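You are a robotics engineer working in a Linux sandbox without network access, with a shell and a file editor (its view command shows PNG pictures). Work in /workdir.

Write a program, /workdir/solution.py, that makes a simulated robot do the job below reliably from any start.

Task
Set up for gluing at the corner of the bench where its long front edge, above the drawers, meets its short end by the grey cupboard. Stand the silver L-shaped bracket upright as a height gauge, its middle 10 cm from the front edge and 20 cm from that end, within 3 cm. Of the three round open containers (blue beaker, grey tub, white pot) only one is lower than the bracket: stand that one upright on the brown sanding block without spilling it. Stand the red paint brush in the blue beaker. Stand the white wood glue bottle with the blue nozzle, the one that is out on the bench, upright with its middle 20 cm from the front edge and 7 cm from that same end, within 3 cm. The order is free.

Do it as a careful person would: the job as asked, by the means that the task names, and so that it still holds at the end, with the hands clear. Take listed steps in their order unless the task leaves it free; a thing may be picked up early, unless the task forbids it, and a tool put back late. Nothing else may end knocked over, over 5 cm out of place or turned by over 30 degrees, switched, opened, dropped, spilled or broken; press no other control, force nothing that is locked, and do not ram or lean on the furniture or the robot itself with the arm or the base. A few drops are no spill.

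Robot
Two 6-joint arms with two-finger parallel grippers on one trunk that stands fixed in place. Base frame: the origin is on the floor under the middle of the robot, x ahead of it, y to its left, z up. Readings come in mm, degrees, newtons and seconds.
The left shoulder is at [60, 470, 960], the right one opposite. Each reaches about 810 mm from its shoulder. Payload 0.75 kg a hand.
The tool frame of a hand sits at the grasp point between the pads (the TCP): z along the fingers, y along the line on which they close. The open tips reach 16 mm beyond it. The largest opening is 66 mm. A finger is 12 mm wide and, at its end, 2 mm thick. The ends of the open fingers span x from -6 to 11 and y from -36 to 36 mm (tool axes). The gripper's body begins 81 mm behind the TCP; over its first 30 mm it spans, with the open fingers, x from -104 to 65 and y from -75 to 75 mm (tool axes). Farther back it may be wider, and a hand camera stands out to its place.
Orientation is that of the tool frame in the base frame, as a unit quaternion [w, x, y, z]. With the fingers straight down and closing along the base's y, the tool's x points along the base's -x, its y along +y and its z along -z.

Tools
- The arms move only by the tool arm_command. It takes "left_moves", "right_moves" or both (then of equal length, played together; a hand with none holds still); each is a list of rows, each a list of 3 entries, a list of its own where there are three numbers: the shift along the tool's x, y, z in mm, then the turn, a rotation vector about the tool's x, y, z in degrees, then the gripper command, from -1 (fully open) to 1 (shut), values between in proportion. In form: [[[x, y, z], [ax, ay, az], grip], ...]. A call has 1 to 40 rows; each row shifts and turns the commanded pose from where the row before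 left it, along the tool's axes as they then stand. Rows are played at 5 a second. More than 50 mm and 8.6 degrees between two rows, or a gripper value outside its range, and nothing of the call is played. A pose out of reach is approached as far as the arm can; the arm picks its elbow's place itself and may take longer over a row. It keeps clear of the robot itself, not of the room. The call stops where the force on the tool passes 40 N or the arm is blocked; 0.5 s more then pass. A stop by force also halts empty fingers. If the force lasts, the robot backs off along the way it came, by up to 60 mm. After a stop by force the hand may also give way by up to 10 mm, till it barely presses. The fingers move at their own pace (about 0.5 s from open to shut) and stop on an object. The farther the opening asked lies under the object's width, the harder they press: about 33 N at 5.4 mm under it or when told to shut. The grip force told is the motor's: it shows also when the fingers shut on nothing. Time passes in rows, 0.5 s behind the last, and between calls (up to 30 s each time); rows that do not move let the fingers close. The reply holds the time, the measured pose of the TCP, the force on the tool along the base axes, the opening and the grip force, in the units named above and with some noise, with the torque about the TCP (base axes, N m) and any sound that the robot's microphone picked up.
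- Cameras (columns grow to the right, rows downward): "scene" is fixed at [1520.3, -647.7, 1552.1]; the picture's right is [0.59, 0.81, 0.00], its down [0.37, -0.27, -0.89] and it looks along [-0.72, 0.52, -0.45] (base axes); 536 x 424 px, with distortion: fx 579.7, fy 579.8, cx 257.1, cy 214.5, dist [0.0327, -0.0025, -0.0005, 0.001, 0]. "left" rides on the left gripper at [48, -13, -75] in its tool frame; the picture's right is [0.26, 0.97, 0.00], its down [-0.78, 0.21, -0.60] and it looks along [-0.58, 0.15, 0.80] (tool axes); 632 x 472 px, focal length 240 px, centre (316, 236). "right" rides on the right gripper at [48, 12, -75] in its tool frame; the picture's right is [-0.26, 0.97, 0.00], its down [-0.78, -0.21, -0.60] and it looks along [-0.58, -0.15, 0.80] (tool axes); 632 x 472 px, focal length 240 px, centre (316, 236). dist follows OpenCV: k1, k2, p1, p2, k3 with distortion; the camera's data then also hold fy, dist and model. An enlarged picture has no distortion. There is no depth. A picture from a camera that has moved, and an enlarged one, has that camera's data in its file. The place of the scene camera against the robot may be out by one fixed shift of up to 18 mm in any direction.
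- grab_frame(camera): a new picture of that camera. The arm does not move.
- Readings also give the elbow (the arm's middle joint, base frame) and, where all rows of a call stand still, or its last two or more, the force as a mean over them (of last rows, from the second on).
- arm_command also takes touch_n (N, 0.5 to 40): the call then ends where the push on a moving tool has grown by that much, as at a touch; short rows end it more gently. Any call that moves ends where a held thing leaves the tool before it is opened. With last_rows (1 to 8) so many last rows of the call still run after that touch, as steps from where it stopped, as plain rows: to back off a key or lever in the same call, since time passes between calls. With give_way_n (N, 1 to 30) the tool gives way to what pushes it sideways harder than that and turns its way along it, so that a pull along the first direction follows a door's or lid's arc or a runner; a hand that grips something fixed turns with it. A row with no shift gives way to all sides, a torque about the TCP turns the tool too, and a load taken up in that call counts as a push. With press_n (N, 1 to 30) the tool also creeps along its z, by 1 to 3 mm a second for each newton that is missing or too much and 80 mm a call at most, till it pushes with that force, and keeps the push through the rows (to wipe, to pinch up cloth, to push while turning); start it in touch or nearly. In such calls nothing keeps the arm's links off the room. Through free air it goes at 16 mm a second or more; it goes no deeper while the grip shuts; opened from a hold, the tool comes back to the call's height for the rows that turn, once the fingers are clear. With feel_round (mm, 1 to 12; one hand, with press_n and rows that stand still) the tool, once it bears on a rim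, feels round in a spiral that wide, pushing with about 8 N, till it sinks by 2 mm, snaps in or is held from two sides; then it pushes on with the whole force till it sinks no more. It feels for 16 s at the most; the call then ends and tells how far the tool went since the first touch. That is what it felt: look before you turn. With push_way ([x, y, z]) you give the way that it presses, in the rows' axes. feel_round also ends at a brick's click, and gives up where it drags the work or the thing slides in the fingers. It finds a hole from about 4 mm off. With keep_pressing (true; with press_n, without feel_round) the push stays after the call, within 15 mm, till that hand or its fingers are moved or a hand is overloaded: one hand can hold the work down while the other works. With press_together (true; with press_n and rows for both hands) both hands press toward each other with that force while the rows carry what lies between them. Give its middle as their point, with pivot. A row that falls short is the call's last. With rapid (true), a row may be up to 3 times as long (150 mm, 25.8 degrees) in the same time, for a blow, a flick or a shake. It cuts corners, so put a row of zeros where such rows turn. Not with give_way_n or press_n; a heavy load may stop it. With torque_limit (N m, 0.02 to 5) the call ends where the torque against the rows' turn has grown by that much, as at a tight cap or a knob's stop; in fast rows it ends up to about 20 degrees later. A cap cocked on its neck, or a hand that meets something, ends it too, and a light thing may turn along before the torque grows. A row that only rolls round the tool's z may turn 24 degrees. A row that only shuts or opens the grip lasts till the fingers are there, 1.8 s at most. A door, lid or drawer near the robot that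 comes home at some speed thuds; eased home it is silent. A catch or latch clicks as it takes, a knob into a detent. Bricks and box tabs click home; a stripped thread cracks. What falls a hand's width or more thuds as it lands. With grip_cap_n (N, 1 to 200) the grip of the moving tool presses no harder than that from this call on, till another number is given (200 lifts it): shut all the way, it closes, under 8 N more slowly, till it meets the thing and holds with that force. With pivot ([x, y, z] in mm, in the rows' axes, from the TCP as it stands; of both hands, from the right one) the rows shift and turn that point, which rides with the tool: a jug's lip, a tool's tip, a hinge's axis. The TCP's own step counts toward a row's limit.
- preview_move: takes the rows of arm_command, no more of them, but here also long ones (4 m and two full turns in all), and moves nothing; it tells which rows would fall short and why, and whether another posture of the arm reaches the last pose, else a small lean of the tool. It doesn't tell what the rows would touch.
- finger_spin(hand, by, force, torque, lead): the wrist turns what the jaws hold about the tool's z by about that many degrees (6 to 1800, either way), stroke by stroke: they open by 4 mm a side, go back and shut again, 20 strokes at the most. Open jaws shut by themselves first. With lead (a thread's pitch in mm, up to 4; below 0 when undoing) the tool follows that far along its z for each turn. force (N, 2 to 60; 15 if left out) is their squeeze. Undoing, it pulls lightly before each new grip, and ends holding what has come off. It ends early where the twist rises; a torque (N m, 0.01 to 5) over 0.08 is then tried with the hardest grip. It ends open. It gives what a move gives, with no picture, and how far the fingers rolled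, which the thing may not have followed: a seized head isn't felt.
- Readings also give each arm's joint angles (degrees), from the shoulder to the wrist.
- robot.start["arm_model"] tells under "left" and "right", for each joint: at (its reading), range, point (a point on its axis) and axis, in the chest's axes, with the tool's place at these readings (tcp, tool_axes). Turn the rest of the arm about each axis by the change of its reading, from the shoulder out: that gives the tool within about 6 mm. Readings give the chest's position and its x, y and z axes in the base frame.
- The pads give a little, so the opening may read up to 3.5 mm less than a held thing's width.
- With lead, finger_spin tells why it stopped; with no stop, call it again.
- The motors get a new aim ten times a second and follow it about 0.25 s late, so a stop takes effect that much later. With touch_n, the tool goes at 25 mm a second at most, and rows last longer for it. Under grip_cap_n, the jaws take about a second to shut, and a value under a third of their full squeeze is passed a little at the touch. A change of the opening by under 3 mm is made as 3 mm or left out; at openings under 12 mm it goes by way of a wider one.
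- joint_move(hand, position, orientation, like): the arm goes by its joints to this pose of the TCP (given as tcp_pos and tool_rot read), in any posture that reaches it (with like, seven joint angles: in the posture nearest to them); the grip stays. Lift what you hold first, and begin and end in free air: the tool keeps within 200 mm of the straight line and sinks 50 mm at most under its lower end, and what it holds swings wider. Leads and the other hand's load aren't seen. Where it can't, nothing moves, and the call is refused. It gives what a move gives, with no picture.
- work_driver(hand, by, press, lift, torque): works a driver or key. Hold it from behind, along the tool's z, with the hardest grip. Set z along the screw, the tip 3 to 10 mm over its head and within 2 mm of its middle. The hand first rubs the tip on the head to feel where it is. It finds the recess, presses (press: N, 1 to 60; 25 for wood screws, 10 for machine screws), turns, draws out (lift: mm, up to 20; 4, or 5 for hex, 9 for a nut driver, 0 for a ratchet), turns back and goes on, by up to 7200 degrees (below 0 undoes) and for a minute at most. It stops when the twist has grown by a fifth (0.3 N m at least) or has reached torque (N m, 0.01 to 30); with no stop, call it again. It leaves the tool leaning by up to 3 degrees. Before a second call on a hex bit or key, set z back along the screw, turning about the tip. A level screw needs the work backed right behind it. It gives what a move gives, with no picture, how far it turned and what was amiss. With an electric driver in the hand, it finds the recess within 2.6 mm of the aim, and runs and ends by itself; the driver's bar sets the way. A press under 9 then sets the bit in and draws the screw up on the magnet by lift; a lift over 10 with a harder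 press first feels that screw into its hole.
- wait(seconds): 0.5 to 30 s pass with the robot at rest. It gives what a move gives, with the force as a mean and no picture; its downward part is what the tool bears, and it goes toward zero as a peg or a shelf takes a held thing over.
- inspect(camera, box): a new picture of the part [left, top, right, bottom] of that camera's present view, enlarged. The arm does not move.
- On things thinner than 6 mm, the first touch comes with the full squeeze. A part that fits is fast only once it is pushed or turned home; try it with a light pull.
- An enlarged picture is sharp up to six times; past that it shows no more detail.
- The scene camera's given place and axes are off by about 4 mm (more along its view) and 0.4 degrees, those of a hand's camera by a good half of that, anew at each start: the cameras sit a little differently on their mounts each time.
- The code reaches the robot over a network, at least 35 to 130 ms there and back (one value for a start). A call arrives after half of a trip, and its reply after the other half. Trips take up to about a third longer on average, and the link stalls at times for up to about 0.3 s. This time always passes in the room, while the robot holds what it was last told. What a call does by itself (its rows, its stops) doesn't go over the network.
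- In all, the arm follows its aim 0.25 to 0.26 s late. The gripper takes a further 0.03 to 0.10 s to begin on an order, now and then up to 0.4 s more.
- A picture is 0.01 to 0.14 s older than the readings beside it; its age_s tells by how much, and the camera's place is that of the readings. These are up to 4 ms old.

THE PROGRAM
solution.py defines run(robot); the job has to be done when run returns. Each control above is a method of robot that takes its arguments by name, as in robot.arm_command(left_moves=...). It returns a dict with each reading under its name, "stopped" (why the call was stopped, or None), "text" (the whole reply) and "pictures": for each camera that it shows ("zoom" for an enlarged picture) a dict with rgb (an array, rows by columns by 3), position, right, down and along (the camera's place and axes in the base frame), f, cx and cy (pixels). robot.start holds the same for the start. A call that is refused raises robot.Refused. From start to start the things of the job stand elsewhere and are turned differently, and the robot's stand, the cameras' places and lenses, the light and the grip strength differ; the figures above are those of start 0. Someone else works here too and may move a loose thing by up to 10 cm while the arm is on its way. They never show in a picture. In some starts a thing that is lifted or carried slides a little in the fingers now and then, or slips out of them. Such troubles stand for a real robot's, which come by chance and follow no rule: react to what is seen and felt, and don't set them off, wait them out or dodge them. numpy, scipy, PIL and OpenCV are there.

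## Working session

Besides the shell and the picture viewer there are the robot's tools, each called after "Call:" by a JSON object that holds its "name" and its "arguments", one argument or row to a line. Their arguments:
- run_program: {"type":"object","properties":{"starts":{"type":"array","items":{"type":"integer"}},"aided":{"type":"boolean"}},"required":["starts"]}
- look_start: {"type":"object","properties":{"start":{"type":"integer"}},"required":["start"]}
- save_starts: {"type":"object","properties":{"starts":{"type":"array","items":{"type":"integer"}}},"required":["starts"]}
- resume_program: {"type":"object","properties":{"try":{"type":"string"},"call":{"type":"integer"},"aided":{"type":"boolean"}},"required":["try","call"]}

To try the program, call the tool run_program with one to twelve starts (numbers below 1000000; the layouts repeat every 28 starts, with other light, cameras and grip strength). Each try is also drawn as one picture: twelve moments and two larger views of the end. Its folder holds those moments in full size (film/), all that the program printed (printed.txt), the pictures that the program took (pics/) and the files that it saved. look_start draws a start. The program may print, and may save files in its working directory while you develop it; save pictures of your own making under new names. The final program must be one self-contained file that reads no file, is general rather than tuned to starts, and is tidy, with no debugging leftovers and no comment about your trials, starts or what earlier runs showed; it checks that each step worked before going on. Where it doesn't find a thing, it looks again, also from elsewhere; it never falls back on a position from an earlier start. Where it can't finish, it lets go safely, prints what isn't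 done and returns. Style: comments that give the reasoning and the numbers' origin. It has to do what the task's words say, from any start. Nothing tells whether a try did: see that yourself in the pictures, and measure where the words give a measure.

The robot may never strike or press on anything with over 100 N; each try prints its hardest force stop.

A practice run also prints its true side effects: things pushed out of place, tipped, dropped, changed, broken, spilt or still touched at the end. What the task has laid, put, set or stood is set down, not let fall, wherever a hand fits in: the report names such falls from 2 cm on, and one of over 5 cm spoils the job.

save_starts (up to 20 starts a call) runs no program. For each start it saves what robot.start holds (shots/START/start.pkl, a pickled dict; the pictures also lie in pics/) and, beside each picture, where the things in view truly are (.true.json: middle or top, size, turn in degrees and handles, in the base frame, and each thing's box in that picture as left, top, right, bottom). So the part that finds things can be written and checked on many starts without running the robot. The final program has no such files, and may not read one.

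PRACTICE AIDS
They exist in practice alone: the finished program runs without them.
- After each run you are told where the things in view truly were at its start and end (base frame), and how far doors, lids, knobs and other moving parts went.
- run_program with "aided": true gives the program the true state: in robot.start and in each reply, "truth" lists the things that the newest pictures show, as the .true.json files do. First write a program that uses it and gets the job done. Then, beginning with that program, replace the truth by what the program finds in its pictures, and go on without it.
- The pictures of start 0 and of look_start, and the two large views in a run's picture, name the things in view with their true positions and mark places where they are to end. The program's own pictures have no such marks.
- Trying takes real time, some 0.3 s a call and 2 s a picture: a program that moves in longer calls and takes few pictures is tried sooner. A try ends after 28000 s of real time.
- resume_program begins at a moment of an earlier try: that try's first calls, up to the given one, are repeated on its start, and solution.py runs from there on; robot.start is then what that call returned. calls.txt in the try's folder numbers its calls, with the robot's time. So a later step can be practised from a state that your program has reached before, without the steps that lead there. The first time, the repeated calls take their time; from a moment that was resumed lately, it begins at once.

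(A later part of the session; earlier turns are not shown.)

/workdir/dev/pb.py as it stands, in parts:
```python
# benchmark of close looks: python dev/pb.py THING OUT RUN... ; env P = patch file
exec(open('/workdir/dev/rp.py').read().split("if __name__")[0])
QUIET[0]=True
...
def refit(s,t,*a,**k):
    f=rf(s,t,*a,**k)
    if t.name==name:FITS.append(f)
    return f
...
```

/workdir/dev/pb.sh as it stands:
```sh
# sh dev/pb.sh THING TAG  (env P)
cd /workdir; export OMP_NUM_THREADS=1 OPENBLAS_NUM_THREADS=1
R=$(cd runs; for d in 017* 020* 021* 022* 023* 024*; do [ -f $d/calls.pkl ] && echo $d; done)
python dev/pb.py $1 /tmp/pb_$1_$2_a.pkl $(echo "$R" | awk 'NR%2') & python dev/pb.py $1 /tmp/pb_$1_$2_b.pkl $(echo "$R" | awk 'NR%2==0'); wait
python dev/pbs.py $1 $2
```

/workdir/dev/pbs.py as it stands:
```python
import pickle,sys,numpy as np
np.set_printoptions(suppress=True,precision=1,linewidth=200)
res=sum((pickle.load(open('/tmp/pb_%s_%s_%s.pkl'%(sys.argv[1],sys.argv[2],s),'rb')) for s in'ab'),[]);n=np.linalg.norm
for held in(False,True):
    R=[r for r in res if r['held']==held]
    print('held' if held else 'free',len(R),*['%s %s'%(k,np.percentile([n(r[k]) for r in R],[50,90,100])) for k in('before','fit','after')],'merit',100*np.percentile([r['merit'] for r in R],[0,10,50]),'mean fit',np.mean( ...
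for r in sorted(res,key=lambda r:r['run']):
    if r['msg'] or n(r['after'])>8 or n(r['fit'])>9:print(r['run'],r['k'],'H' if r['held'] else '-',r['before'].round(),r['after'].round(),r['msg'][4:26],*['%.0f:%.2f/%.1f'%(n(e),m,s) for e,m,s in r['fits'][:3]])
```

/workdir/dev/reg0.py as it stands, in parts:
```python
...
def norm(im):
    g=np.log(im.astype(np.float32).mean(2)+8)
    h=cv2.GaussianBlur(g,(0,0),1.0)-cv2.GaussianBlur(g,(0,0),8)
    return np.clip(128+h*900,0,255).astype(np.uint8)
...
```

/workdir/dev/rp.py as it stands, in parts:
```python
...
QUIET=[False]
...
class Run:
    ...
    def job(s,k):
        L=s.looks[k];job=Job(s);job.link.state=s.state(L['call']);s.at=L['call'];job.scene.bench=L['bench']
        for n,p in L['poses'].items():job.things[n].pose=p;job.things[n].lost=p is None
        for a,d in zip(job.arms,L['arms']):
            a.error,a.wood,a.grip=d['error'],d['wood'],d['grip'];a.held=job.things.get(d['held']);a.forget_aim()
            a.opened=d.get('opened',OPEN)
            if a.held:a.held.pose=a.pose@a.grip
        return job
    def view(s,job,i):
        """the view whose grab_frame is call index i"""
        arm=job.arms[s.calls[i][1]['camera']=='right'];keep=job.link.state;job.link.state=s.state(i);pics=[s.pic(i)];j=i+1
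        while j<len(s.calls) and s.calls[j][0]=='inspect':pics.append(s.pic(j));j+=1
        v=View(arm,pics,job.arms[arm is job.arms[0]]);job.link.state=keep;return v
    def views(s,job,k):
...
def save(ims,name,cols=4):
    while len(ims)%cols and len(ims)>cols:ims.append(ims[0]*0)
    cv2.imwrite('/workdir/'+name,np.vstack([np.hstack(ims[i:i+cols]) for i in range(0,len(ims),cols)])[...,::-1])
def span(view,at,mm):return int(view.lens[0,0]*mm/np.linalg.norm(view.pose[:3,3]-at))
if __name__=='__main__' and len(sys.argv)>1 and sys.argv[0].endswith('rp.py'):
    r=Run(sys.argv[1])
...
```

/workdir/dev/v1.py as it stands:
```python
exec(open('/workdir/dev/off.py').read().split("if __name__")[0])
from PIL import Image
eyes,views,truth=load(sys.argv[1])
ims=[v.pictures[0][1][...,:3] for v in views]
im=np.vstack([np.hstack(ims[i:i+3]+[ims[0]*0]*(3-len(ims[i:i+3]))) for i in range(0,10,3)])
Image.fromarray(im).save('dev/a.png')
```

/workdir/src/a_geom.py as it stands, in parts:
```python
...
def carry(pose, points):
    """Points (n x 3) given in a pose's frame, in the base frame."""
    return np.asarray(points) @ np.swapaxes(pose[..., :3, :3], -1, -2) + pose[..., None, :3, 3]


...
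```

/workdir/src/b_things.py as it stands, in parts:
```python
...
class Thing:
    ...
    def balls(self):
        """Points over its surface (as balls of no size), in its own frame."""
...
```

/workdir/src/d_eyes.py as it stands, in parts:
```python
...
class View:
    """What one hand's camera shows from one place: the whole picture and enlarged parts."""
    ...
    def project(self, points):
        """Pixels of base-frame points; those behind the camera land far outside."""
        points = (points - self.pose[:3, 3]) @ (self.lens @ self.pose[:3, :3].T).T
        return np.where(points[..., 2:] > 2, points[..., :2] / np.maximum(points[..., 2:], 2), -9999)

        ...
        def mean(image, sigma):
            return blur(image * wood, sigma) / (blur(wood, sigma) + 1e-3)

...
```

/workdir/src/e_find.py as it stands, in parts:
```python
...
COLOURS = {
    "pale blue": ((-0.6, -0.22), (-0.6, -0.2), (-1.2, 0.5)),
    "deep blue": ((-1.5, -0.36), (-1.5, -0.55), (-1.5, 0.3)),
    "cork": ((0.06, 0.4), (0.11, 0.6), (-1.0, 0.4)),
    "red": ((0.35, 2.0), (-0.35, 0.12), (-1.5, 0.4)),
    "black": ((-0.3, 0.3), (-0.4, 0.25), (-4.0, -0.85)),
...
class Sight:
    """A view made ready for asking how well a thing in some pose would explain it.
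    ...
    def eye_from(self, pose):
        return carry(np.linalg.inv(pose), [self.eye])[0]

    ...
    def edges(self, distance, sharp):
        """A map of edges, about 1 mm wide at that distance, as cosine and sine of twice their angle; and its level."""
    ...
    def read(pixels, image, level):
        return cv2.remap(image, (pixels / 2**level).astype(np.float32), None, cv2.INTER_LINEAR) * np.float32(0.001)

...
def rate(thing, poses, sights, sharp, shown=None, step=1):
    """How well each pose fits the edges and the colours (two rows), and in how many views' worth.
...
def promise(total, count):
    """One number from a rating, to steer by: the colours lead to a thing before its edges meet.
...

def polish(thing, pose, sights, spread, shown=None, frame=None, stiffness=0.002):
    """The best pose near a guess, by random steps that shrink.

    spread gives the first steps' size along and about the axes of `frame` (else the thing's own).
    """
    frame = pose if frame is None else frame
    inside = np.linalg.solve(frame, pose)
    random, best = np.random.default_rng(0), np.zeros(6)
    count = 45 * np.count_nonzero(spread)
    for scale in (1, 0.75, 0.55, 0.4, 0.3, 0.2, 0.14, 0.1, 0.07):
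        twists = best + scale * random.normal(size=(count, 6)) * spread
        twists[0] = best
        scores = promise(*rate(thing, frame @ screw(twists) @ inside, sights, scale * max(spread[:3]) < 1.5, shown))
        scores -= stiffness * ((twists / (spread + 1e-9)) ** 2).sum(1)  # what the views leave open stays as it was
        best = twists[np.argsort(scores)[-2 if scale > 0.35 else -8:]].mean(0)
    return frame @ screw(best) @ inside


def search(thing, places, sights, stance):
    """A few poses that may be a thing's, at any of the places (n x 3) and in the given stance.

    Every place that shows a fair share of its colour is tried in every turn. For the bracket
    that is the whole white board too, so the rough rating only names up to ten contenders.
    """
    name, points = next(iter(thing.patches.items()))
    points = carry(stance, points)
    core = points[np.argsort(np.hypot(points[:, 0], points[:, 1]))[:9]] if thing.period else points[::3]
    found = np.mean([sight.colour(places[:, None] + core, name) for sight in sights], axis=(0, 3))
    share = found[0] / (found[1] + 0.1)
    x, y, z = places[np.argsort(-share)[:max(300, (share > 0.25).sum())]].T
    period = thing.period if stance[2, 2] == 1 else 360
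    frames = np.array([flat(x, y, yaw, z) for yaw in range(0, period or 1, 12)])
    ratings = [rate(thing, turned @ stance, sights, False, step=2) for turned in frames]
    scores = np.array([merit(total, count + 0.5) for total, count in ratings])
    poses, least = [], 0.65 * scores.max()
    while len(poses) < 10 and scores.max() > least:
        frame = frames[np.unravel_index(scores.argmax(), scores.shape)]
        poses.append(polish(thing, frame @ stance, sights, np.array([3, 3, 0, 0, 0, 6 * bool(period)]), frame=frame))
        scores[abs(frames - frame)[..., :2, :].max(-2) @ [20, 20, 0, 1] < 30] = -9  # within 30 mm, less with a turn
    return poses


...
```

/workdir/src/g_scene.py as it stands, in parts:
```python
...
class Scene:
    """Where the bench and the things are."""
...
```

```bash
cd /workdir && mkdir -p dev/p && cat > dev/p/far.py <<'E'
_sh=Scene.shown
def shown(self,thing,pose,sight):
    out=_sh(self,thing,pose,sight)
    if thing.period==0:
        eye=sight.eye_from(pose);m,w=out[0];rays=eye-m[:,:3];rays/=np.linalg.norm(rays,axis=1,keepdims=True)
        n=len(thing.edges);r2=(m[:n,:2]**2).sum(1)
        w[:n]*=(m[:n,:2]@eye[:2]>r2)|(rays[:n,2]>float(os.environ.get('G',.2)))
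    return out
Scene.shown=shown
E
cat > dev/p/gain.py <<'E'
_pa=View.paste
def paste(self,pictures):
    ps=[pictures[0]]
    for p in pictures[1:]:
        z=p['f']/pictures[0]['f'];x0=pictures[0]['cx']-p['cx']/z;y0=pictures[0]['cy']-p['cy']/z;h,w=np.array(p['rgb'].shape[:2])/z
        part=pictures[0]['rgb'][round(y0):round(y0+h),round(x0):round(x0+w)]
        gain=part.mean((0,1))/p['rgb'].mean((0,1))
        if os.environ.get('SHOW'):print(gain.round(3),z,x0,y0,w,h)
        ps.append({**p,'rgb':np.clip(p['rgb']*gain+.5,0,255).astype(np.uint8)})
    _pa(self,ps)
View.paste=paste
E
cat dev/p/far.py dev/p/gain.py > dev/p/both.py
export OMP_NUM_THREADS=1 OPENBLAS_NUM_THREADS=1; SHOW=1 P=dev/p/gain.py python dev/pb.py pot /tmp/x.pkl 022_start61 | head -12; for v in far gain; do echo == $v; P=dev/p/$v.py sh dev/pb.sh pot $v; done
```

```text
[1.09 1.09 1.1 ] 2.0 152.0 45.0 316.0 236.0
[1.09 1.1  1.11] 2.0 110.0 47.0 316.0 236.0
[1.17 1.18 1.19] 2.0 155.0 68.0 316.0 236.0
[1.11 1.11 1.12] 2.0 110.0 47.0 316.0 236.0
[1.17 1.18 1.19] 2.0 155.0 103.0 316.0 236.0
[0.95 0.95 0.95] 2.0 110.0 47.0 316.0 236.0
[1.12 1.13 1.14] 2.0 155.0 102.0 316.0 236.0
[1.12 1.13 1.13] 2.0 104.0 44.0 316.0 236.0
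[1.05 1.06 1.06] 2.0 169.0 0.0 316.0 236.0
[1.19 1.2  1.21] 2.0 116.0 94.0 316.0 236.0
[1.27 1.29 1.3 ] 2.0 152.0 53.0 316.0 236.0
[1.17 1.18 1.19] 2.0 105.0 91.0 316.0 236.0
== far
free 139 before [ 1.6  3.2 17.8] fit [1.6 2.9 8.3] after [1.6 2.9 8.3] merit [39.6 59.5 75.3] mean fit [-0.4 -0.4  0. ]
held 69 before [ 2.3  6.5 21. ] fit [ 2.2  6.4 18.6] after [ 2.   4.6 15.1] merit [10.2 54.  73.7] mean fit [-0.6 -1.  -0.4]
017_start24 13 H [-1.  1.  8.] [-2. -1.  0.] pot has slid in the fi 7:0.10/0.4 3:0.68/0.4
017_start32 12 H [-0. -8. -1.] [-0. -8.  0.]  9:0.64/0.8 2:0.71/0.8
020_start45 11 - [ 1. -2.  0.] [ 0. -8.  0.]  8:0.48/0.8
020_start45 13 H [-1. -8. -1.] [-1.  2. -2.] pot has slid in the fi 7:0.50/0.8 3:0.64/0.8
020_start45 14 - [-0. -9.  0.] [-1.  2.  0.] pot has moved 2:0.80/1.4 2:0.80/1.4
022_start58 11 - [-1.  1.  0.] [-0. -8.  0.]  8:0.40/0.9
022_start60 13 H [ -3. -16.  13.] [-1. -3. -5.] pot has slid in the fi 19:0.42/0.7 5:0.59/0.7
022_start61 13 H [ -1. -16.   2.] [ -0. -15.   2.]  14:0.54/0.5 4:0.62/0.6
022_start61 14 - [  0. -18.   0.] [-0. -1.  0.] pot has moved 1:0.83/1.2 1:0.83/1.2
== gain
free 139 before [ 1.6  3.2 17.8] fit [ 1.6  3.3 10.6] after [ 1.6  3.3 10.6] merit [37.1 54.  77. ] mean fit [-0.4 -0.5  0. ]
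held 69 before [ 2.3  6.5 21. ] fit [ 2.5  5.3 15.7] after [ 2.2  6.5 18.2] merit [39.  55.2 75.9] mean fit [-0.4 -1.7  0.3]
017_start24 13 H [-1.  1.  8.] [-4. -8.  1.] pot has slid in the fi 4:0.39/0.6 9:0.74/0.6
017_start36 12 H [-1.  3. -3.] [  1. -12.   3.] pot has slid in the fi 3:0.55/0.9 12:0.71/1.1
020_start45 11 - [ 1. -2.  0.] [  1. -11.   0.]  11:0.57/1.0
020_start45 14 - [-0. -9.  0.] [-1.  2.  0.] pot has moved 2:0.80/1.4 2:0.80/1.4
021_start47 12 H [-1. -2. -1.] [ -0. -18.   5.] pot has slid in the fi 2:0.53/0.9 18:0.63/1.1
022_start58 11 - [-1.  1.  0.] [ 3. -9.  0.] pot has moved 9:0.37/1.1 9:0.37/1.1 9:0.39/1.2
022_start60 13 H [ -3. -16.  13.] [-1. -2. -4.] pot has slid in the fi 16:0.51/0.9 5:0.65/0.9
022_start61 13 H [ -1. -16.   2.] [ -0. -15.   2.]  15:0.69/0.7 21:0.55/0.8
022_start61 14 - [  0. -18.   0.] [-0. -1.  0.] pot has moved 1:0.89/1.2 1:0.89/1.2
```

```bash
cd /workdir && export OMP_NUM_THREADS=1 OPENBLAS_NUM_THREADS=1; cat > dev/pv.py <<'E'
# own-hand overlay + edge map: RUN:k ...
exec(open('/workdir/dev/rp.py').read().split("if __name__")[0])
QUIET[0]=True
if os.environ.get('P'):exec(open(os.environ['P']).read())
ims=[]
for a in sys.argv[2:]:
    run,k=a.split(':');r=Run(run);k=int(k);job=r.job(k);t=job.things[sys.argv[1]];views=r.views(job,k);S=[Sight(v) for v in views];p0=t.pose
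    f=job.scene.refit(t,p0,S);at=carry(p0,t.balls()[:,:3]).mean(0)
    for pose in p0,f.pose:
        for s in S:
            sh=[job.scene.shown(t,p0,s)];tot,cnt=rate(t,pose[None],[s],True,sh);print(a,(tot/(cnt+1e-9)).ravel().round(2),cnt.ravel().round(2),end=' | ')
        print()
    v=min(views,key=lambda v:np.linalg.norm(v.pose[:3,3]-at));s=S[views.index(v)];size=span(v,at,130);out=500;z=out/size;c=v.project(at)
    M=np.array([[z,0,out/2-z*c[0]],[0,z,out/2-z*c[1]]]);im=cv2.warpAffine(v.image[...,:3]*np.maximum(v.image[...,3:]//255,0),M,(out,out));im=(255*(im/255)**.6).astype(np.uint8)
    e,l=s.edges(np.linalg.norm(at-s.eye),True);e=cv2.warpAffine(np.linalg.norm(e.astype(np.float32),axis=2)*.25,M*[2**l,2**l,1],(out,out)).astype(np.uint8);e=np.dstack([e]*3)
    m,w=job.scene.shown(t,p0,s)[0]
    for pose,col in(p0,(255,0,0)),(f.pose,(0,255,0)):
        for p in v.project(carry(pose,m[w>.1,:3])):
            for i in im,e:cv2.circle(i,tuple((M@[*p,1]).round().astype(int).tolist()),2,col,-1)
    ims+=[im,e]
save([i for i in ims[::2]]+[i for i in ims[1::2]],'o.png',len(ims)//2)
E
P=dev/p/far.py python dev/pv.py pot 020_start45:11 022_start58:11 022_start61:11
```

```text
020_start45:11 [0.5 0. ] [0.24 0.  ] | 020_start45:11 [0.66 0.54] [0.61 0.63] | 
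020_start45:11 [0.5 0. ] [0.24 0.  ] | 020_start45:11 [0.44 0.75] [0.61 0.63] | 
022_start58:11 [0.59 0.  ] [0.24 0.  ] | 022_start58:11 [0.68 0.49] [0.61 0.68] | 
022_start58:11 [0.52 0.  ] [0.24 0.  ] | 022_start58:11 [0.37 0.65] [0.61 0.68] | 
022_start61:11 [0.48 0.  ] [0.23 0.  ] | 022_start61:11 [0.67 0.64] [0.6  0.63] | 
022_start61:11 [0.4 0. ] [0.23 0.  ] | 022_start61:11 [0.7  0.65] [0.6  0.63] | 
```

View /workdir/o.png

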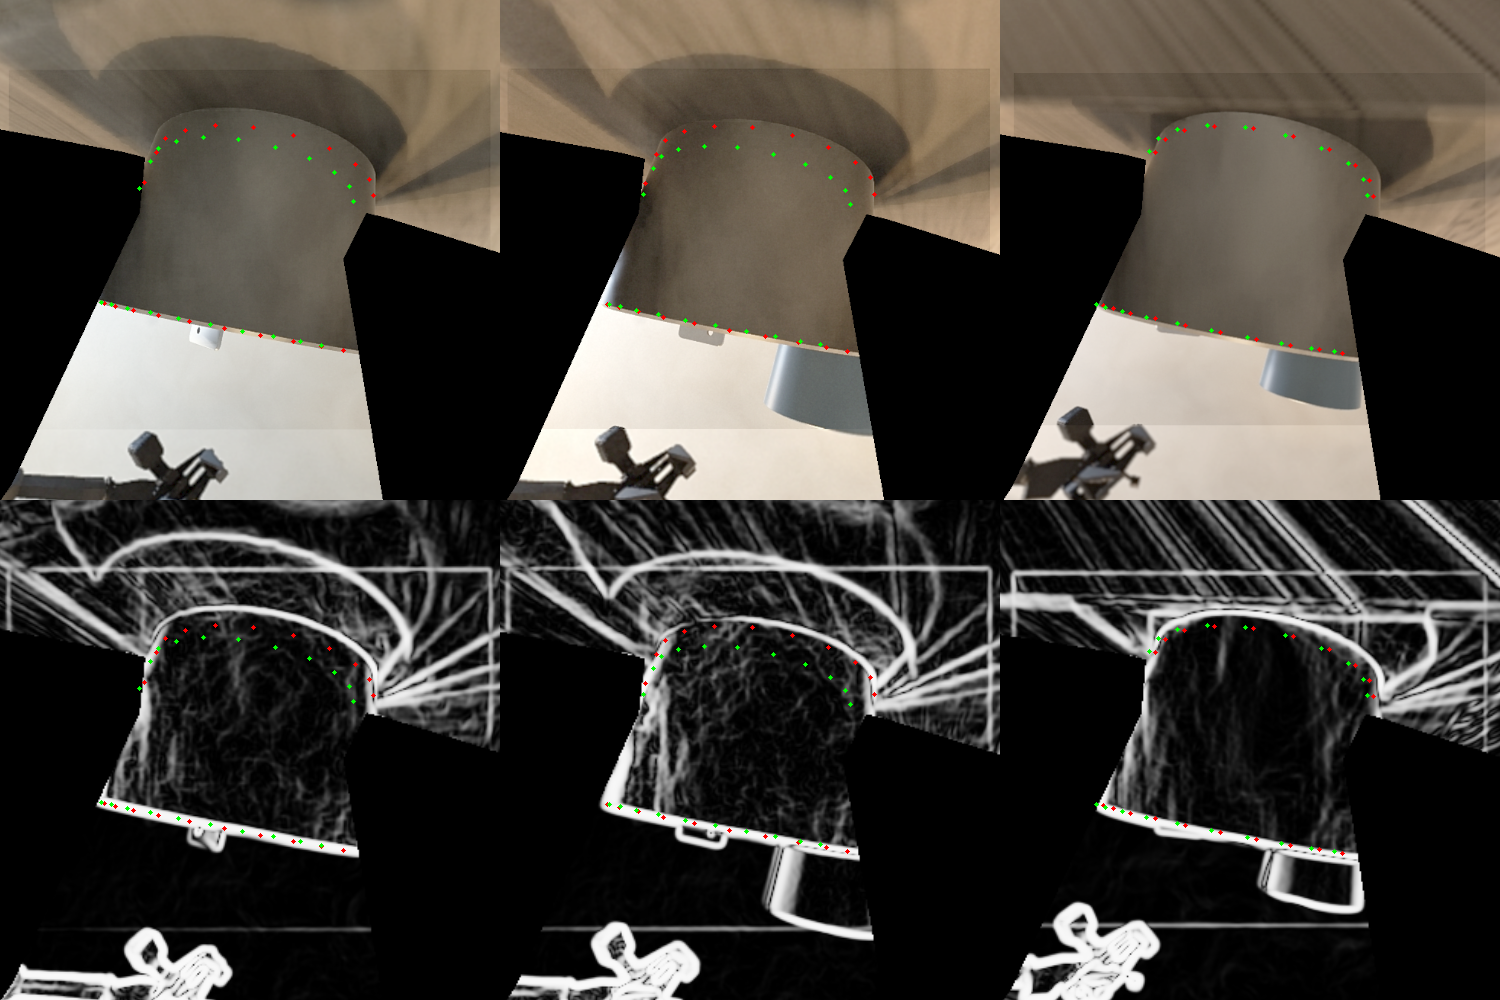

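```bash
cd /workdir && cat > dev/p/foot.py <<'E'
_mt=make_things
def make_things():
    ts=_mt()
    for t in ts:
        if t.name=='pot':t.cones=[(28,0.5,32.5,38)]
    return ts
E
cat > dev/p/cream.py <<'E'
COLOURS['cream']=((-0.18, -0.04), (-0.14, 0.1), (-0.3, 0.9))
E
cat > dev/p/soft.py <<'E'
_src=open('/workdir/src/e_find.py').read()
_f=_src[_src.index('def polish'):_src.index('def search')].replace('scores = promise(*rate(','scores = (steer if shown else promise)(*rate(')
exec(_f)
def steer(total,count):
    edges, colours = total / (count + 0.3)
    c=float(os.environ.get('C',.5));return (edges + 0.15) * (colours + c)*.75/(.7+c)
E
cat dev/p/foot.py dev/p/far.py > dev/p/v1.py; cat dev/p/v1.py dev/p/cream.py > dev/p/v2.py; cat dev/p/v1.py dev/p/soft.py > dev/p/v3.py; cat dev/p/v3.py dev/p/gain.py > dev/p/v4.py; cat dev/p/v4.py dev/p/cream.py > dev/p/v5.py
for v in v1 v2 v3 v4 v5; do echo == $v; P=dev/p/$v.py sh dev/pb.sh pot $v; done
```

```text
== v1
free 139 before [ 1.6  3.2 17.8] fit [1.4 2.5 8.6] after [1.4 2.5 8.6] merit [43.3 60.  76.9] mean fit [-0.4 -0.4  0. ]
held 69 before [ 2.3  6.5 21. ] fit [ 1.8  5.  18.1] after [ 1.8  3.4 15.3] merit [ 7.4 58.7 80.4] mean fit [-0.6 -0.9 -0.2]
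017_start23 12 H [ 0. -6. -0.] [-0.  2.  1.] pot has slid in the fi 5:0.66/0.9 2:0.89/0.8
017_start24 13 H [-1.  1.  8.] [-0.  2. -0.] pot has slid in the fi 7:0.07/0.4 2:0.84/0.5
017_start32 12 H [-0. -8. -1.] [-1. -1.  0.] pot has slid in the fi 8:0.60/0.8 1:0.79/0.8
020_start45 11 - [ 1. -2.  0.] [ 0. -9.  0.]  9:0.48/0.8
020_start45 14 - [-0. -9.  0.] [-1.  1.  0.] pot has moved 2:0.80/1.4 2:0.80/1.4
022_start60 13 H [ -3. -16.  13.] [-1. -4. -4.] pot has slid in the fi 18:0.41/0.7 5:0.60/0.7
022_start61 13 H [ -1. -16.   2.] [ -0. -15.   2.]  15:0.48/0.5 14:0.43/0.6
022_start61 14 - [  0. -18.   0.] [-0. -1.  0.] pot has moved 1:0.85/1.2 1:0.85/1.2
== v2
free 139 before [ 1.6  3.2 17.8] fit [1.3 2.3 3.4] after [1.3 2.3 3.4] merit [58.  75.7 87.9] mean fit [-0.5 -0.   0. ]
held 69 before [ 2.3  6.5 21. ] fit [ 1.7  3.  17.6] after [1.8 3.6 6.2] merit [46.6 75.1 96.6] mean fit [-0.6 -0.5 -0.1]
017_start23 13 H [-3. -5. -0.] [-0.  2.  0.] pot has slid in the fi 6:0.58/0.5 2:1.00/0.5
020_start45 14 - [-0. -9.  0.] [-1.  1.  0.] pot has moved 1:0.94/1.4 1:0.94/1.4
022_start60 13 H [ -3. -16.  13.] [-1. -1. -0.] pot has slid in the fi 18:0.47/0.7 1:0.94/0.7
022_start61 13 H [ -1. -16.   2.] [-0. -1. -1.] pot has slid in the fi 15:0.56/0.5 1:1.06/0.5
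022_start61 14 - [  0. -18.   0.] [-0. -1.  0.] pot has moved 1:0.95/1.2 1:0.95/1.2
== v3
free 139 before [ 1.6  3.2 17.8] fit [1.3 2.4 7.8] after [1.3 2.4 7.8] merit [46.7 62.  77. ] mean fit [-0.5 -0.2  0. ]
held 69 before [ 2.3  6.5 21. ] fit [ 1.7  3.2 17.7] after [ 1.8  3.9 15.1] merit [41.2 60.8 80.5] mean fit [-0.6 -0.6 -0.2]
017_start23 13 H [-3. -5. -0.] [-1.  1.  0.] pot has slid in the fi 6:0.59/0.5 2:0.87/0.5
017_start24 13 H [-1.  1.  8.] [-0.  2. -0.] pot has slid in the fi 3:0.57/0.4 2:0.85/0.5
020_start45 14 - [-0. -9.  0.] [-1.  1.  0.] pot has moved 2:0.80/1.4 2:0.80/1.4
022_start60 13 H [ -3. -16.  13.] [-1. -3. -4.] pot has slid in the fi 18:0.41/0.7 5:0.60/0.7
022_start61 13 H [ -1. -16.   2.] [ -0. -15.   2.]  14:0.49/0.5 14:0.48/0.6
022_start61 14 - [  0. -18.   0.] [-0. -1.  0.] pot has moved 1:0.85/1.2 1:0.85/1.2
== v4
free 139 before [ 1.6  3.2 17.8] fit [1.3 2.4 7.8] after [1.3 2.4 7.8] merit [48.2 64.6 80.3] mean fit [-0.5 -0.1  0. ]
held 69 before [ 2.3  6.5 21. ] fit [ 1.7  3.4 17.9] after [ 1.8  4.6 15.1] merit [43.4 62.8 83.7] mean fit [-0.6 -0.5 -0.1]
017_start23 13 H [-3. -5. -0.] [-0.  1.  0.] pot has slid in the fi 6:0.59/0.5 2:0.91/0.5
020_start45 14 - [-0. -9.  0.] [-1.  1.  0.] pot has moved 2:0.80/1.4 2:0.80/1.4
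022_start60 13 H [ -3. -16.  13.] [-1. -3. -4.] pot has slid in the fi 18:0.43/0.7 5:0.61/0.7
022_start61 13 H [ -1. -16.   2.] [  0. -15.   2.]  14:0.53/0.5 13:0.48/0.6
022_start61 14 - [  0. -18.   0.] [-0. -1.  0.] pot has moved 1:0.91/1.2 1:0.91/1.2
== v5
free 139 before [ 1.6  3.2 17.8] fit [1.2 2.3 3.3] after [1.2 2.3 3.3] merit [59.2 76.9 89.4] mean fit [-0.5  0.1  0. ]
held 69 before [ 2.3  6.5 21. ] fit [ 1.7  2.9 16.7] after [1.7 3.  5.9] merit [37.  83.6 99.3] mean fit [-0.6 -0.2 -0.1]
017_start23 12 H [ 0. -6. -0.] [-0.  1.  1.] pot has slid in the fi 2:1.03/0.9 2:1.04/0.8
017_start23 13 H [-3. -5. -0.] [-0.  2.  0.] pot has slid in the fi 6:0.59/0.5 2:1.00/0.5
017_start24 13 H [-1.  1.  8.] [-0.  3.  0.] pot has slid in the fi 3:0.91/0.4 3:0.75/0.5
020_start45 14 - [-0. -9.  0.] [-1.  1.  0.] pot has moved 1:0.94/1.4 1:0.94/1.4
022_start60 13 H [ -3. -16.  13.] [-0. -1.  1.] pot has slid in the fi 17:0.37/0.7 1:1.01/0.6
022_start61 13 H [ -1. -16.   2.] [-0. -1. -1.] pot has slid in the fi 14:0.57/0.5 1:1.09/0.5
022_start61 14 - [  0. -18.   0.] [-0. -1.  0.] pot has moved 1:0.96/1.2 1:0.96/1.2
```

```bash
cd /workdir && for t in bracket bottle; do echo "==== $t base"; sh dev/pb.sh $t base; echo "== $t v5";  P=dev/p/v5.py sh dev/pb.sh $t v5; done
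```

```text
==== bracket base
free 143 before [  1.3   2.2 100.6] fit [  1.3   2.3 102.1] after [1.2 2.2 4.2] merit [-2.7 54.3 65.9] mean fit [-0.8 -0.7  0. ]
held 71 before [ 1.9  3.4 13.5] fit [1.6 2.4 3.6] after [1.7 2.4 4.2] merit [46.7 57.3 69.3] mean fit [-0.6  0.1  0.5]
017_start22 2 - [-78.  13.   0.] [1. 3. 0.] bracket has moved 82:0.07/1.6 82:0.07/1.6 3:0.59/1.1
021_start42 2 - [-50.  25.   0.] [-1.  3.  0.] bracket has moved 54:-0.03/1.2 54:-0.03/1.2 3:0.76/1.3
021_start48 6 H [-1. -0. 13.] [-1.  1.  2.] bracket has slid in th 2:0.63/1.2 0:0.73/1.3
021_start51 2 - [ 61. -60.   0.] [-1.  4.  0.] bracket has moved 88:0.04/1.6 88:0.04/1.6 4:0.58/1.0
022_start55 6 H [-1. -1. 11.] [-1. -1.  1.] bracket has slid in th 2:0.82/1.2 1:0.82/1.3
022_start56 2 - [   6. -100.    0.] [0. 1. 0.] bracket has moved 102:0.02/1.3 102:0.02/1.3 72:0.28/1.2
== bracket v5
free 143 before [  1.3   2.2 100.6] fit [  1.2   2.3 101. ] after [1.2 2.3 4.2] merit [-2.6 54.6 66.2] mean fit [-0.8 -0.7  0. ]
held 71 before [ 1.9  3.4 13.5] fit [1.6 2.5 5.6] after [1.6 2.3 4.2] merit [45.5 56.9 69.4] mean fit [-0.6  0.1  0.5]
017_start22 2 - [-78.  13.   0.] [1. 3. 0.] bracket has moved 82:0.07/1.6 82:0.07/1.6 3:0.58/1.1
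021_start42 2 - [-50.  25.   0.] [-1.  3.  0.] bracket has moved 54:-0.03/1.2 54:-0.03/1.2 3:0.76/1.3
021_start48 6 H [-1. -0. 13.] [-0. -0. -0.] bracket has slid in th 6:0.47/1.2 1:0.74/1.3
021_start51 2 - [ 61. -60.   0.] [-1.  4.  0.] bracket has moved 88:0.05/1.6 88:0.05/1.6 4:0.58/1.0
022_start55 6 H [-1. -1. 11.] [-1. -1.  1.] bracket has slid in th 2:0.84/1.2 1:0.84/1.3
022_start56 2 - [   6. -100.    0.] [0. 1. 0.] bracket has moved 101:0.01/1.3 101:0.01/1.3 72:0.28/1.2
==== bottle base
free 94 before [1.5 2.7 5.8] fit [1.3 2.8 5.8] after [1.3 2.8 5.8] merit [46.7 53.7 70.9] mean fit [ 0.1 -0.7  0. ]
held 68 before [1.9 3.2 5.6] fit [2.3 3.4 4.3] after [2.  2.7 4.3] merit [47.1 63.1 70.8] mean fit [-0.2 -1.  -1. ]
== bottle v5
free 94 before [1.5 2.7 5.8] fit [1.4 2.8 5.8] after [1.4 2.8 5.8] merit [47.9 54.6 71.7] mean fit [ 0.1 -0.7  0. ]
held 68 before [1.9 3.2 5.6] fit [2.2 3.4 4.2] after [2.  2.9 4.4] merit [49.4 64.1 71.1] mean fit [-0.2 -0.9 -1. ]
```

```bash
cd /workdir && for t in brush; do echo "==== $t base"; sh dev/pb.sh $t base; echo "== $t v5";  P=dev/p/v5.py sh dev/pb.sh $t v5; done
```

```text
==== brush base
free 131 before [ 2.2  6.4 74.9] fit [ 2.3  5.5 74.4] after [ 2.2  5.4 57.8] merit [ 2.7 64.3 83.8] mean fit [-0.1 -0.9  0.1]
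held 235 before [ 4.4  9.2 25.4] fit [ 3.7  8.8 24.8] after [ 3.9  8.4 24.9] merit [23.3 52.5 84.7] mean fit [0.2 1.2 2.4]
017_start21 29 H [-3. 12. 18.] [-0.  3. -2.] brush has slid in the  20:0.44/0.8 3:0.99/1.0
017_start21 30 - [ 13. -15.  10.] [ -1. -15.   7.] brush has moved 17:0.79/1.3 17:0.79/1.3
017_start23 25 H [ 0. -5. 15.] [ 0. -5. 15.]  16:1.03/1.3 16:1.03/1.3
017_start24 17 - [ -8. -53.  -0.] [ 4. -3. -0.] brush has moved 47:0.04/1.5 47:0.04/1.5 5:1.01/1.2
017_start24 28 H [ 4. -5. 12.] [ 4. -4. 11.]  11:1.04/1.2 11:1.04/1.2
017_start25 26 H [-2. -4. 10.] [-2. -4. 10.]  10:0.89/1.2 10:0.89/1.2
017_start26 20 H [-0.  2. 17.] [-1.  2. 16.]  15:0.91/1.1 14:0.88/1.1
017_start27 28 H [ 4. -5. 14.] [ 3. -4. 13.]  13:0.99/1.2 11:1.00/1.2
017_start32 20 H [ 2. -1. 16.] [ 2. -1. 15.]  15:0.86/1.2 14:0.83/1.1
017_start36 25 H [-3.  5. 12.] [-1. -2.  5.] brush has slid in the  5:0.96/0.8 7:0.91/0.8
017_start36 26 H [-0. -6.  6.] [ 0. -6.  6.]  8:1.13/0.7 8:1.13/0.7
020_start45 20 H [4. 1. 4.] [ 2.  8. -1.] brush has slid in the  5:0.23/0.6 9:0.44/0.7
020_start45 21 H [ 0.  9. -1.] [ 0.  9. -0.]  9:0.42/0.7 51:0.08/1.7
020_start45 26 H [-3. -4. 11.] [-2. -3. 11.]  10:1.06/1.1 11:1.09/1.1
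020_start46 25 H [ 2.  1. 13.] [ 2.  1. 13.]  14:0.95/1.4 14:0.95/1.4
020_start49 25 H [ 0.  3. 25.] [ 0.  2. 25.]  24:1.02/1.3 23:0.97/1.4
020_start50 15 - [-72. -21.  -0.] [-0. -0. -0.] brush has moved 74:0.03/1.0 74:0.03/1.0 1:0.95/1.2
021_start41 25 H [-2.  1. 21.] [-2.  1. 20.]  19:1.09/1.1 18:1.13/1.0
021_start41 26 H [-2. -1.  9.] [-2. -1.  8.]  8:1.13/1.1 6:1.13/1.0
021_start43 26 H [-2.  3. 19.] [-2.  4. 19.]  19:1.00/1.1 19:1.00/1.1
021_start44 25 H [-0. -9. -2.] [ 1. -8. -2.]  8:0.85/1.2 5:0.86/1.2
021_start44 30 H [ 1. -6. -3.] [ 0.  4. -0.] brush has slid in the  4:0.50/0.7 4:0.72/0.7
021_start47 26 H [-2. -0. 14.] [-1. -0. 14.]  14:1.10/1.1 14:1.10/1.1
021_start48 26 H [-3.  3. 13.] [-1.  2. 13.]  13:1.12/1.0 11:1.12/1.0
021_start48 27 H [-1.  1.  9.] [-0.  1.  8.]  7:1.14/1.1 7:1.11/1.1
021_start52 20 H [ 1. -1. 22.] [ 1.  0. 22.]  23:0.82/1.1 23:0.82/1.1
021_start52 21 H [-0.  1. 10.] [-0.  1. 10.]  10:0.87/1.2 10:0.78/1.2
021_start53 26 H [-4. -5. 15.] [-4. -5. 16.]  17:1.01/1.2 17:1.01/1.2
021_start53 27 H [-1. -0.  8.] [-1. -0.  8.]  8:1.07/1.2 8:1.07/1.2
022_start54 20 H [ 0.  1. 25.] [-0.  0. 25.]  25:0.75/1.0 25:0.77/1.0
022_start55 22 H [1. 6. 4.] [1. 8. 3.]  10:0.49/0.9 10:0.48/0.9
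022_start55 23 H [0. 8. 3.] [0. 8. 2.]  9:0.38/0.8 9:0.38/0.8
022_start55 24 H [1. 8. 2.] [1. 8. 2.]  8:0.43/0.7 8:0.43/0.7
022_start56 27 H [-1.  6. 22.] [ 0.  5. 22.]  22:0.90/1.1 22:0.91/1.1
022_start57 27 - [-1.  2.  6.] [-1. -5.  7.]  8:1.04/1.2
022_start60 21 H [ 1. -4. 22.] [ 1. -3. 22.]  22:0.90/1.1 22:0.90/1.1
022_start61 16 - [-34.  47.  -0.] [-34.  47.  -0.] brush is no longer see 44:0.30/1.6 44:0.30/1.6 39:0.32/1.6
== brush v5
free 131 before [ 2.2  6.4 74.9] fit [ 2.3  5.7 76.1] after [ 2.2  5.2 57.8] merit [ 3.4 63.9 84.7] mean fit [-0.1 -0.8  0.1]
held 235 before [ 4.4  9.2 25.4] fit [ 3.6  8.2 24.9] after [ 3.8  8.3 24.9] merit [28.6 55.7 85.2] mean fit [0.2 1.1 2.3]
017_start21 29 H [-3. 12. 18.] [ 0.  3. -1.] brush has slid in the  20:0.43/0.8 3:1.00/1.0
017_start21 30 - [ 13. -15.  10.] [ -1. -15.   7.] brush has moved 17:0.80/1.3 17:0.80/1.3
017_start23 25 H [ 0. -5. 15.] [ 0. -5. 15.]  16:1.03/1.3 16:1.03/1.3
017_start24 17 - [ -8. -53.  -0.] [ 4. -3. -0.] brush has moved 51:0.05/1.5 51:0.05/1.5 5:1.02/1.2
017_start24 28 H [ 4. -5. 12.] [ 4. -4. 11.]  11:1.02/1.2 11:1.02/1.2
017_start25 26 H [-2. -4. 10.] [-2. -4. 10.]  10:0.89/1.2 10:0.89/1.2
017_start26 20 H [-0.  2. 17.] [-1.  3. 16.]  15:0.91/1.1 14:0.87/1.1
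017_start27 28 H [ 4. -5. 14.] [ 3. -4. 13.]  13:0.98/1.2 11:1.00/1.2
017_start32 20 H [ 2. -1. 16.] [ 2. -1. 15.]  15:0.86/1.2 14:0.76/1.1
017_start36 25 H [-3.  5. 12.] [-1. -3.  5.] brush has slid in the  6:0.95/0.8 6:0.91/0.8
017_start36 26 H [-0. -6.  6.] [ 0. -6.  6.]  8:1.13/0.7 8:1.13/0.7
020_start45 21 H [ 0.  9. -1.] [ 0.  9. -0.]  8:0.52/0.7 20:0.43/0.8
020_start45 26 H [-3. -4. 11.] [-2. -3. 11.]  11:1.04/1.1 10:1.02/1.1
020_start46 25 H [ 2.  1. 13.] [ 2.  1. 13.]  14:0.95/1.4 14:0.95/1.4
020_start49 25 H [ 0.  3. 25.] [ 0.  2. 25.]  24:1.02/1.3 24:0.98/1.4
020_start50 15 - [-72. -21.  -0.] [-0. -0. -0.] brush has moved 76:0.03/1.0 76:0.03/1.0 1:0.95/1.2
021_start40 27 - [0. 3. 8.] [-1. -3.  7.]  8:0.98/1.3
021_start41 25 H [-2.  1. 21.] [-2.  0. 20.]  19:1.09/1.1 18:1.12/1.0
021_start41 26 H [-2. -1.  9.] [-2. -1.  8.]  8:1.13/1.1 6:1.12/1.0
021_start43 26 H [-2.  3. 19.] [-2.  4. 19.]  19:1.01/1.1 19:1.01/1.1
021_start44 25 H [-0. -9. -2.] [ 1. -8. -2.]  8:0.85/1.2 8:0.85/1.2
021_start44 28 H [ 3. -5. -3.] [ 3. -7. -3.]  10:0.63/1.0 11:0.62/1.1
021_start44 29 H [ 3. -6. -3.] [  3. -16.  -3.] brush has slid in the  7:0.29/0.9 17:0.39/0.9
021_start44 30 H [ 1. -6. -3.] [ 0.  4. -0.] brush has slid in the  3:0.55/0.7 4:0.72/0.7
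021_start47 26 H [-2. -0. 14.] [-1.  0. 14.]  14:1.10/1.1 14:1.10/1.1
021_start48 26 H [-3.  3. 13.] [-1.  2. 13.]  12:1.12/1.0 11:1.12/1.0
021_start48 27 H [-1.  1.  9.] [-0.  1.  8.]  7:1.13/1.1 7:1.10/1.1
021_start52 20 H [ 1. -1. 22.] [ 1.  0. 22.]  23:0.82/1.1 23:0.82/1.1
021_start52 21 H [-0.  1. 10.] [-0.  1. 10.]  10:0.87/1.2 13:0.89/1.2
021_start53 26 H [-4. -5. 15.] [-4. -5. 16.]  17:1.00/1.2 17:1.00/1.2
021_start53 27 H [-1. -0.  8.] [-1. -1.  8.]  8:1.06/1.2 8:1.06/1.2
022_start54 20 H [ 0.  1. 25.] [-0.  0. 25.]  25:0.73/1.0 25:0.77/1.0
022_start56 27 H [-1.  6. 22.] [ 0.  5. 22.]  22:0.90/1.1 22:0.90/1.1
022_start57 27 - [-1.  2.  6.] [-2. -4.  7.]  8:1.04/1.2
022_start60 21 H [ 1. -4. 22.] [ 1. -3. 22.]  22:0.91/1.1 22:0.91/1.1
022_start61 16 - [-34.  47.  -0.] [-34.  47.  -0.] brush is no longer see 43:0.31/1.6 43:0.31/1.6 39:0.32/1.6
```

```bash
cd /workdir && export OMP_NUM_THREADS=1 OPENBLAS_NUM_THREADS=1; cat > dev/tones.py <<'E'
exec(open('/workdir/dev/rp.py').read().split("if __name__")[0])
QUIET[0]=True
if os.environ.get('P'):exec(open(os.environ['P']).read())
import collections;T=collections.defaultdict(list)
for d in sorted(glob.glob('/workdir/runs/02[012]*/calls.pkl'))[::2]:
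    r=Run(os.path.dirname(d))
    for k,L in enumerate(r.looks[:-1]):
        if L['kind']!='look' or r.looks[k+1]['kind']!='look':continue
        job=r.job(k);t=job.things[L['focus']]
        if np.abs(r.looks[k+1]['poses'][t.name]-t.pose).max()>4:continue
        for s in map(Sight,r.views(job,k)):
            for (m,w),c in zip(job.scene.shown(t,t.pose,s)[1:],t.patches):
                if (w>.5).sum()>4:T[t.name,c].append(s.read(s.view.project(carry(t.pose[None],m[w>.5,:3])),s.tones,1)[0,:,:3])
for k,v in T.items():
    a=np.array([np.median(x,0) for x in v]);print(k,len(v),*np.percentile(a,[2,10,50,90,98],axis=0).T,COLOURS[k[1]],sep='\n   ' if 0 else ' ')
E
python dev/tones.py > /tmp/t1.txt & P=dev/p/gain.py python dev/tones.py > /tmp/t2.txt; wait; cat /tmp/t1.txt; echo; cut -d'(' -f1,2 /tmp/t2.txt
```

```text
('bracket', 'steel') 150 [-0.19 -0.18 -0.16 -0.13 -0.12] [-0.25 -0.24 -0.2  -0.15 -0.13] [-0.25 -0.18  0.08  0.44  0.6 ] ((-0.27, -0.04), (-0.33, -0.05), (-0.8, 1.0))
('bracket', 'wood') 162 [-0.1  -0.06 -0.01  0.02  0.03] [-0.14 -0.08 -0.01  0.03  0.04] [-0.53 -0.29 -0.12  0.01  0.06] ((-0.07, 0.08), (-0.09, 0.1), (-0.6, 0.5))
('pot', 'cream') 126 [-0.11 -0.1  -0.08 -0.07 -0.05] [-0.04 -0.03  0.    0.04  0.05] [0.2  0.25 0.32 0.4  0.43] ((-0.18, -0.06), (-0.14, 0.05), (0.05, 0.9))
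('block', 'cork') 24 [0.12 0.13 0.16 0.18 0.19] [0.2  0.26 0.29 0.31 0.32] [-0.82 -0.75 -0.52 -0.34 -0.29] ((0.06, 0.4), (0.11, 0.6), (-1.0, 0.4))
('brush', 'red') 152 [0.04 0.59 0.85 1.   1.09] [-0.22 -0.16 -0.09 -0.04 -0.  ] [-1.34 -1.08 -0.69 -0.34 -0.26] ((0.35, 2.0), (-0.35, 0.12), (-1.5, 0.4))
('beaker', 'pale blue') 32 [-0.37 -0.36 -0.32 -0.28 -0.27] [-0.37 -0.36 -0.3  -0.27 -0.26] [-0.74 -0.7  -0.3  -0.13 -0.02] ((-0.6, -0.22), (-0.6, -0.2), (-1.2, 0.5))
('bottle', 'deep blue') 134 [-0.71 -0.67 -0.58 -0.41 -0.38] [-0.87 -0.83 -0.78 -0.7  -0.63] [-1.62 -1.41 -0.63 -0.45 -0.38] ((-1.5, -0.36), (-1.5, -0.55), (-1.5, 0.3))
('bottle', 'white') 142 [-0.19 -0.18 -0.15 -0.13 -0.12] [-0.26 -0.24 -0.2  -0.17 -0.16] [-0.16 -0.08  0.28  0.47  0.53] ((-0.25, -0.07), (-0.34, -0.1), (-0.7, 1.0))
('brush', 'black') 53 [-0.14 -0.13 -0.01  0.09  0.11] [-0.27 -0.24 -0.1  -0.01  0.02] [-1.77 -1.68 -1.4  -1.03 -0.84] ((-0.3, 0.3), (-0.4, 0.25), (-4.0, -0.85))

('bracket', 'steel') 150 [-0.2  -0.19 -0.16 -0.14 -0.12] [-0.26 -0.24 -0.2  -0.16 -0.14] [-0.15 -0.06  0.22  0.56  0.7 ] 
('bracket', 'wood') 162 [-0.1  -0.06 -0.01  0.01  0.02] [-0.14 -0.08 -0.01  0.03  0.04] [-0.45 -0.18 -0.01  0.13  0.18] 
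('pot', 'cream') 126 [-0.11 -0.11 -0.09 -0.07 -0.06] [-0.04 -0.03  0.    0.03  0.05] [0.3  0.32 0.43 0.54 0.57] 
('block', 'cork') 24 [0.11 0.13 0.16 0.18 0.19] [0.2  0.26 0.29 0.32 0.33] [-0.74 -0.63 -0.42 -0.22 -0.14] 
('brush', 'red') 152 [0.03 0.59 0.85 1.   1.1 ] [-0.22 -0.16 -0.09 -0.04  0.  ] [-1.25 -1.   -0.63 -0.26 -0.15] 
('beaker', 'pale blue') 32 [-0.38 -0.36 -0.33 -0.3  -0.29] [-0.38 -0.37 -0.31 -0.28 -0.27] [-0.69 -0.59 -0.22 -0.02  0.14] 
('bottle', 'deep blue') 134 [-0.72 -0.69 -0.58 -0.41 -0.39] [-0.88 -0.84 -0.8  -0.71 -0.64] [-1.56 -1.32 -0.56 -0.36 -0.26] 
('bottle', 'white') 142 [-0.2  -0.19 -0.16 -0.14 -0.12] [-0.26 -0.25 -0.2  -0.17 -0.17] [-0.05  0.04  0.39  0.58  0.65] 
('brush', 'black') 53 [-0.15 -0.13 -0.01  0.09  0.11] [-0.28 -0.24 -0.09 -0.01  0.03] [-1.72 -1.61 -1.29 -0.97 -0.7 ] 
```

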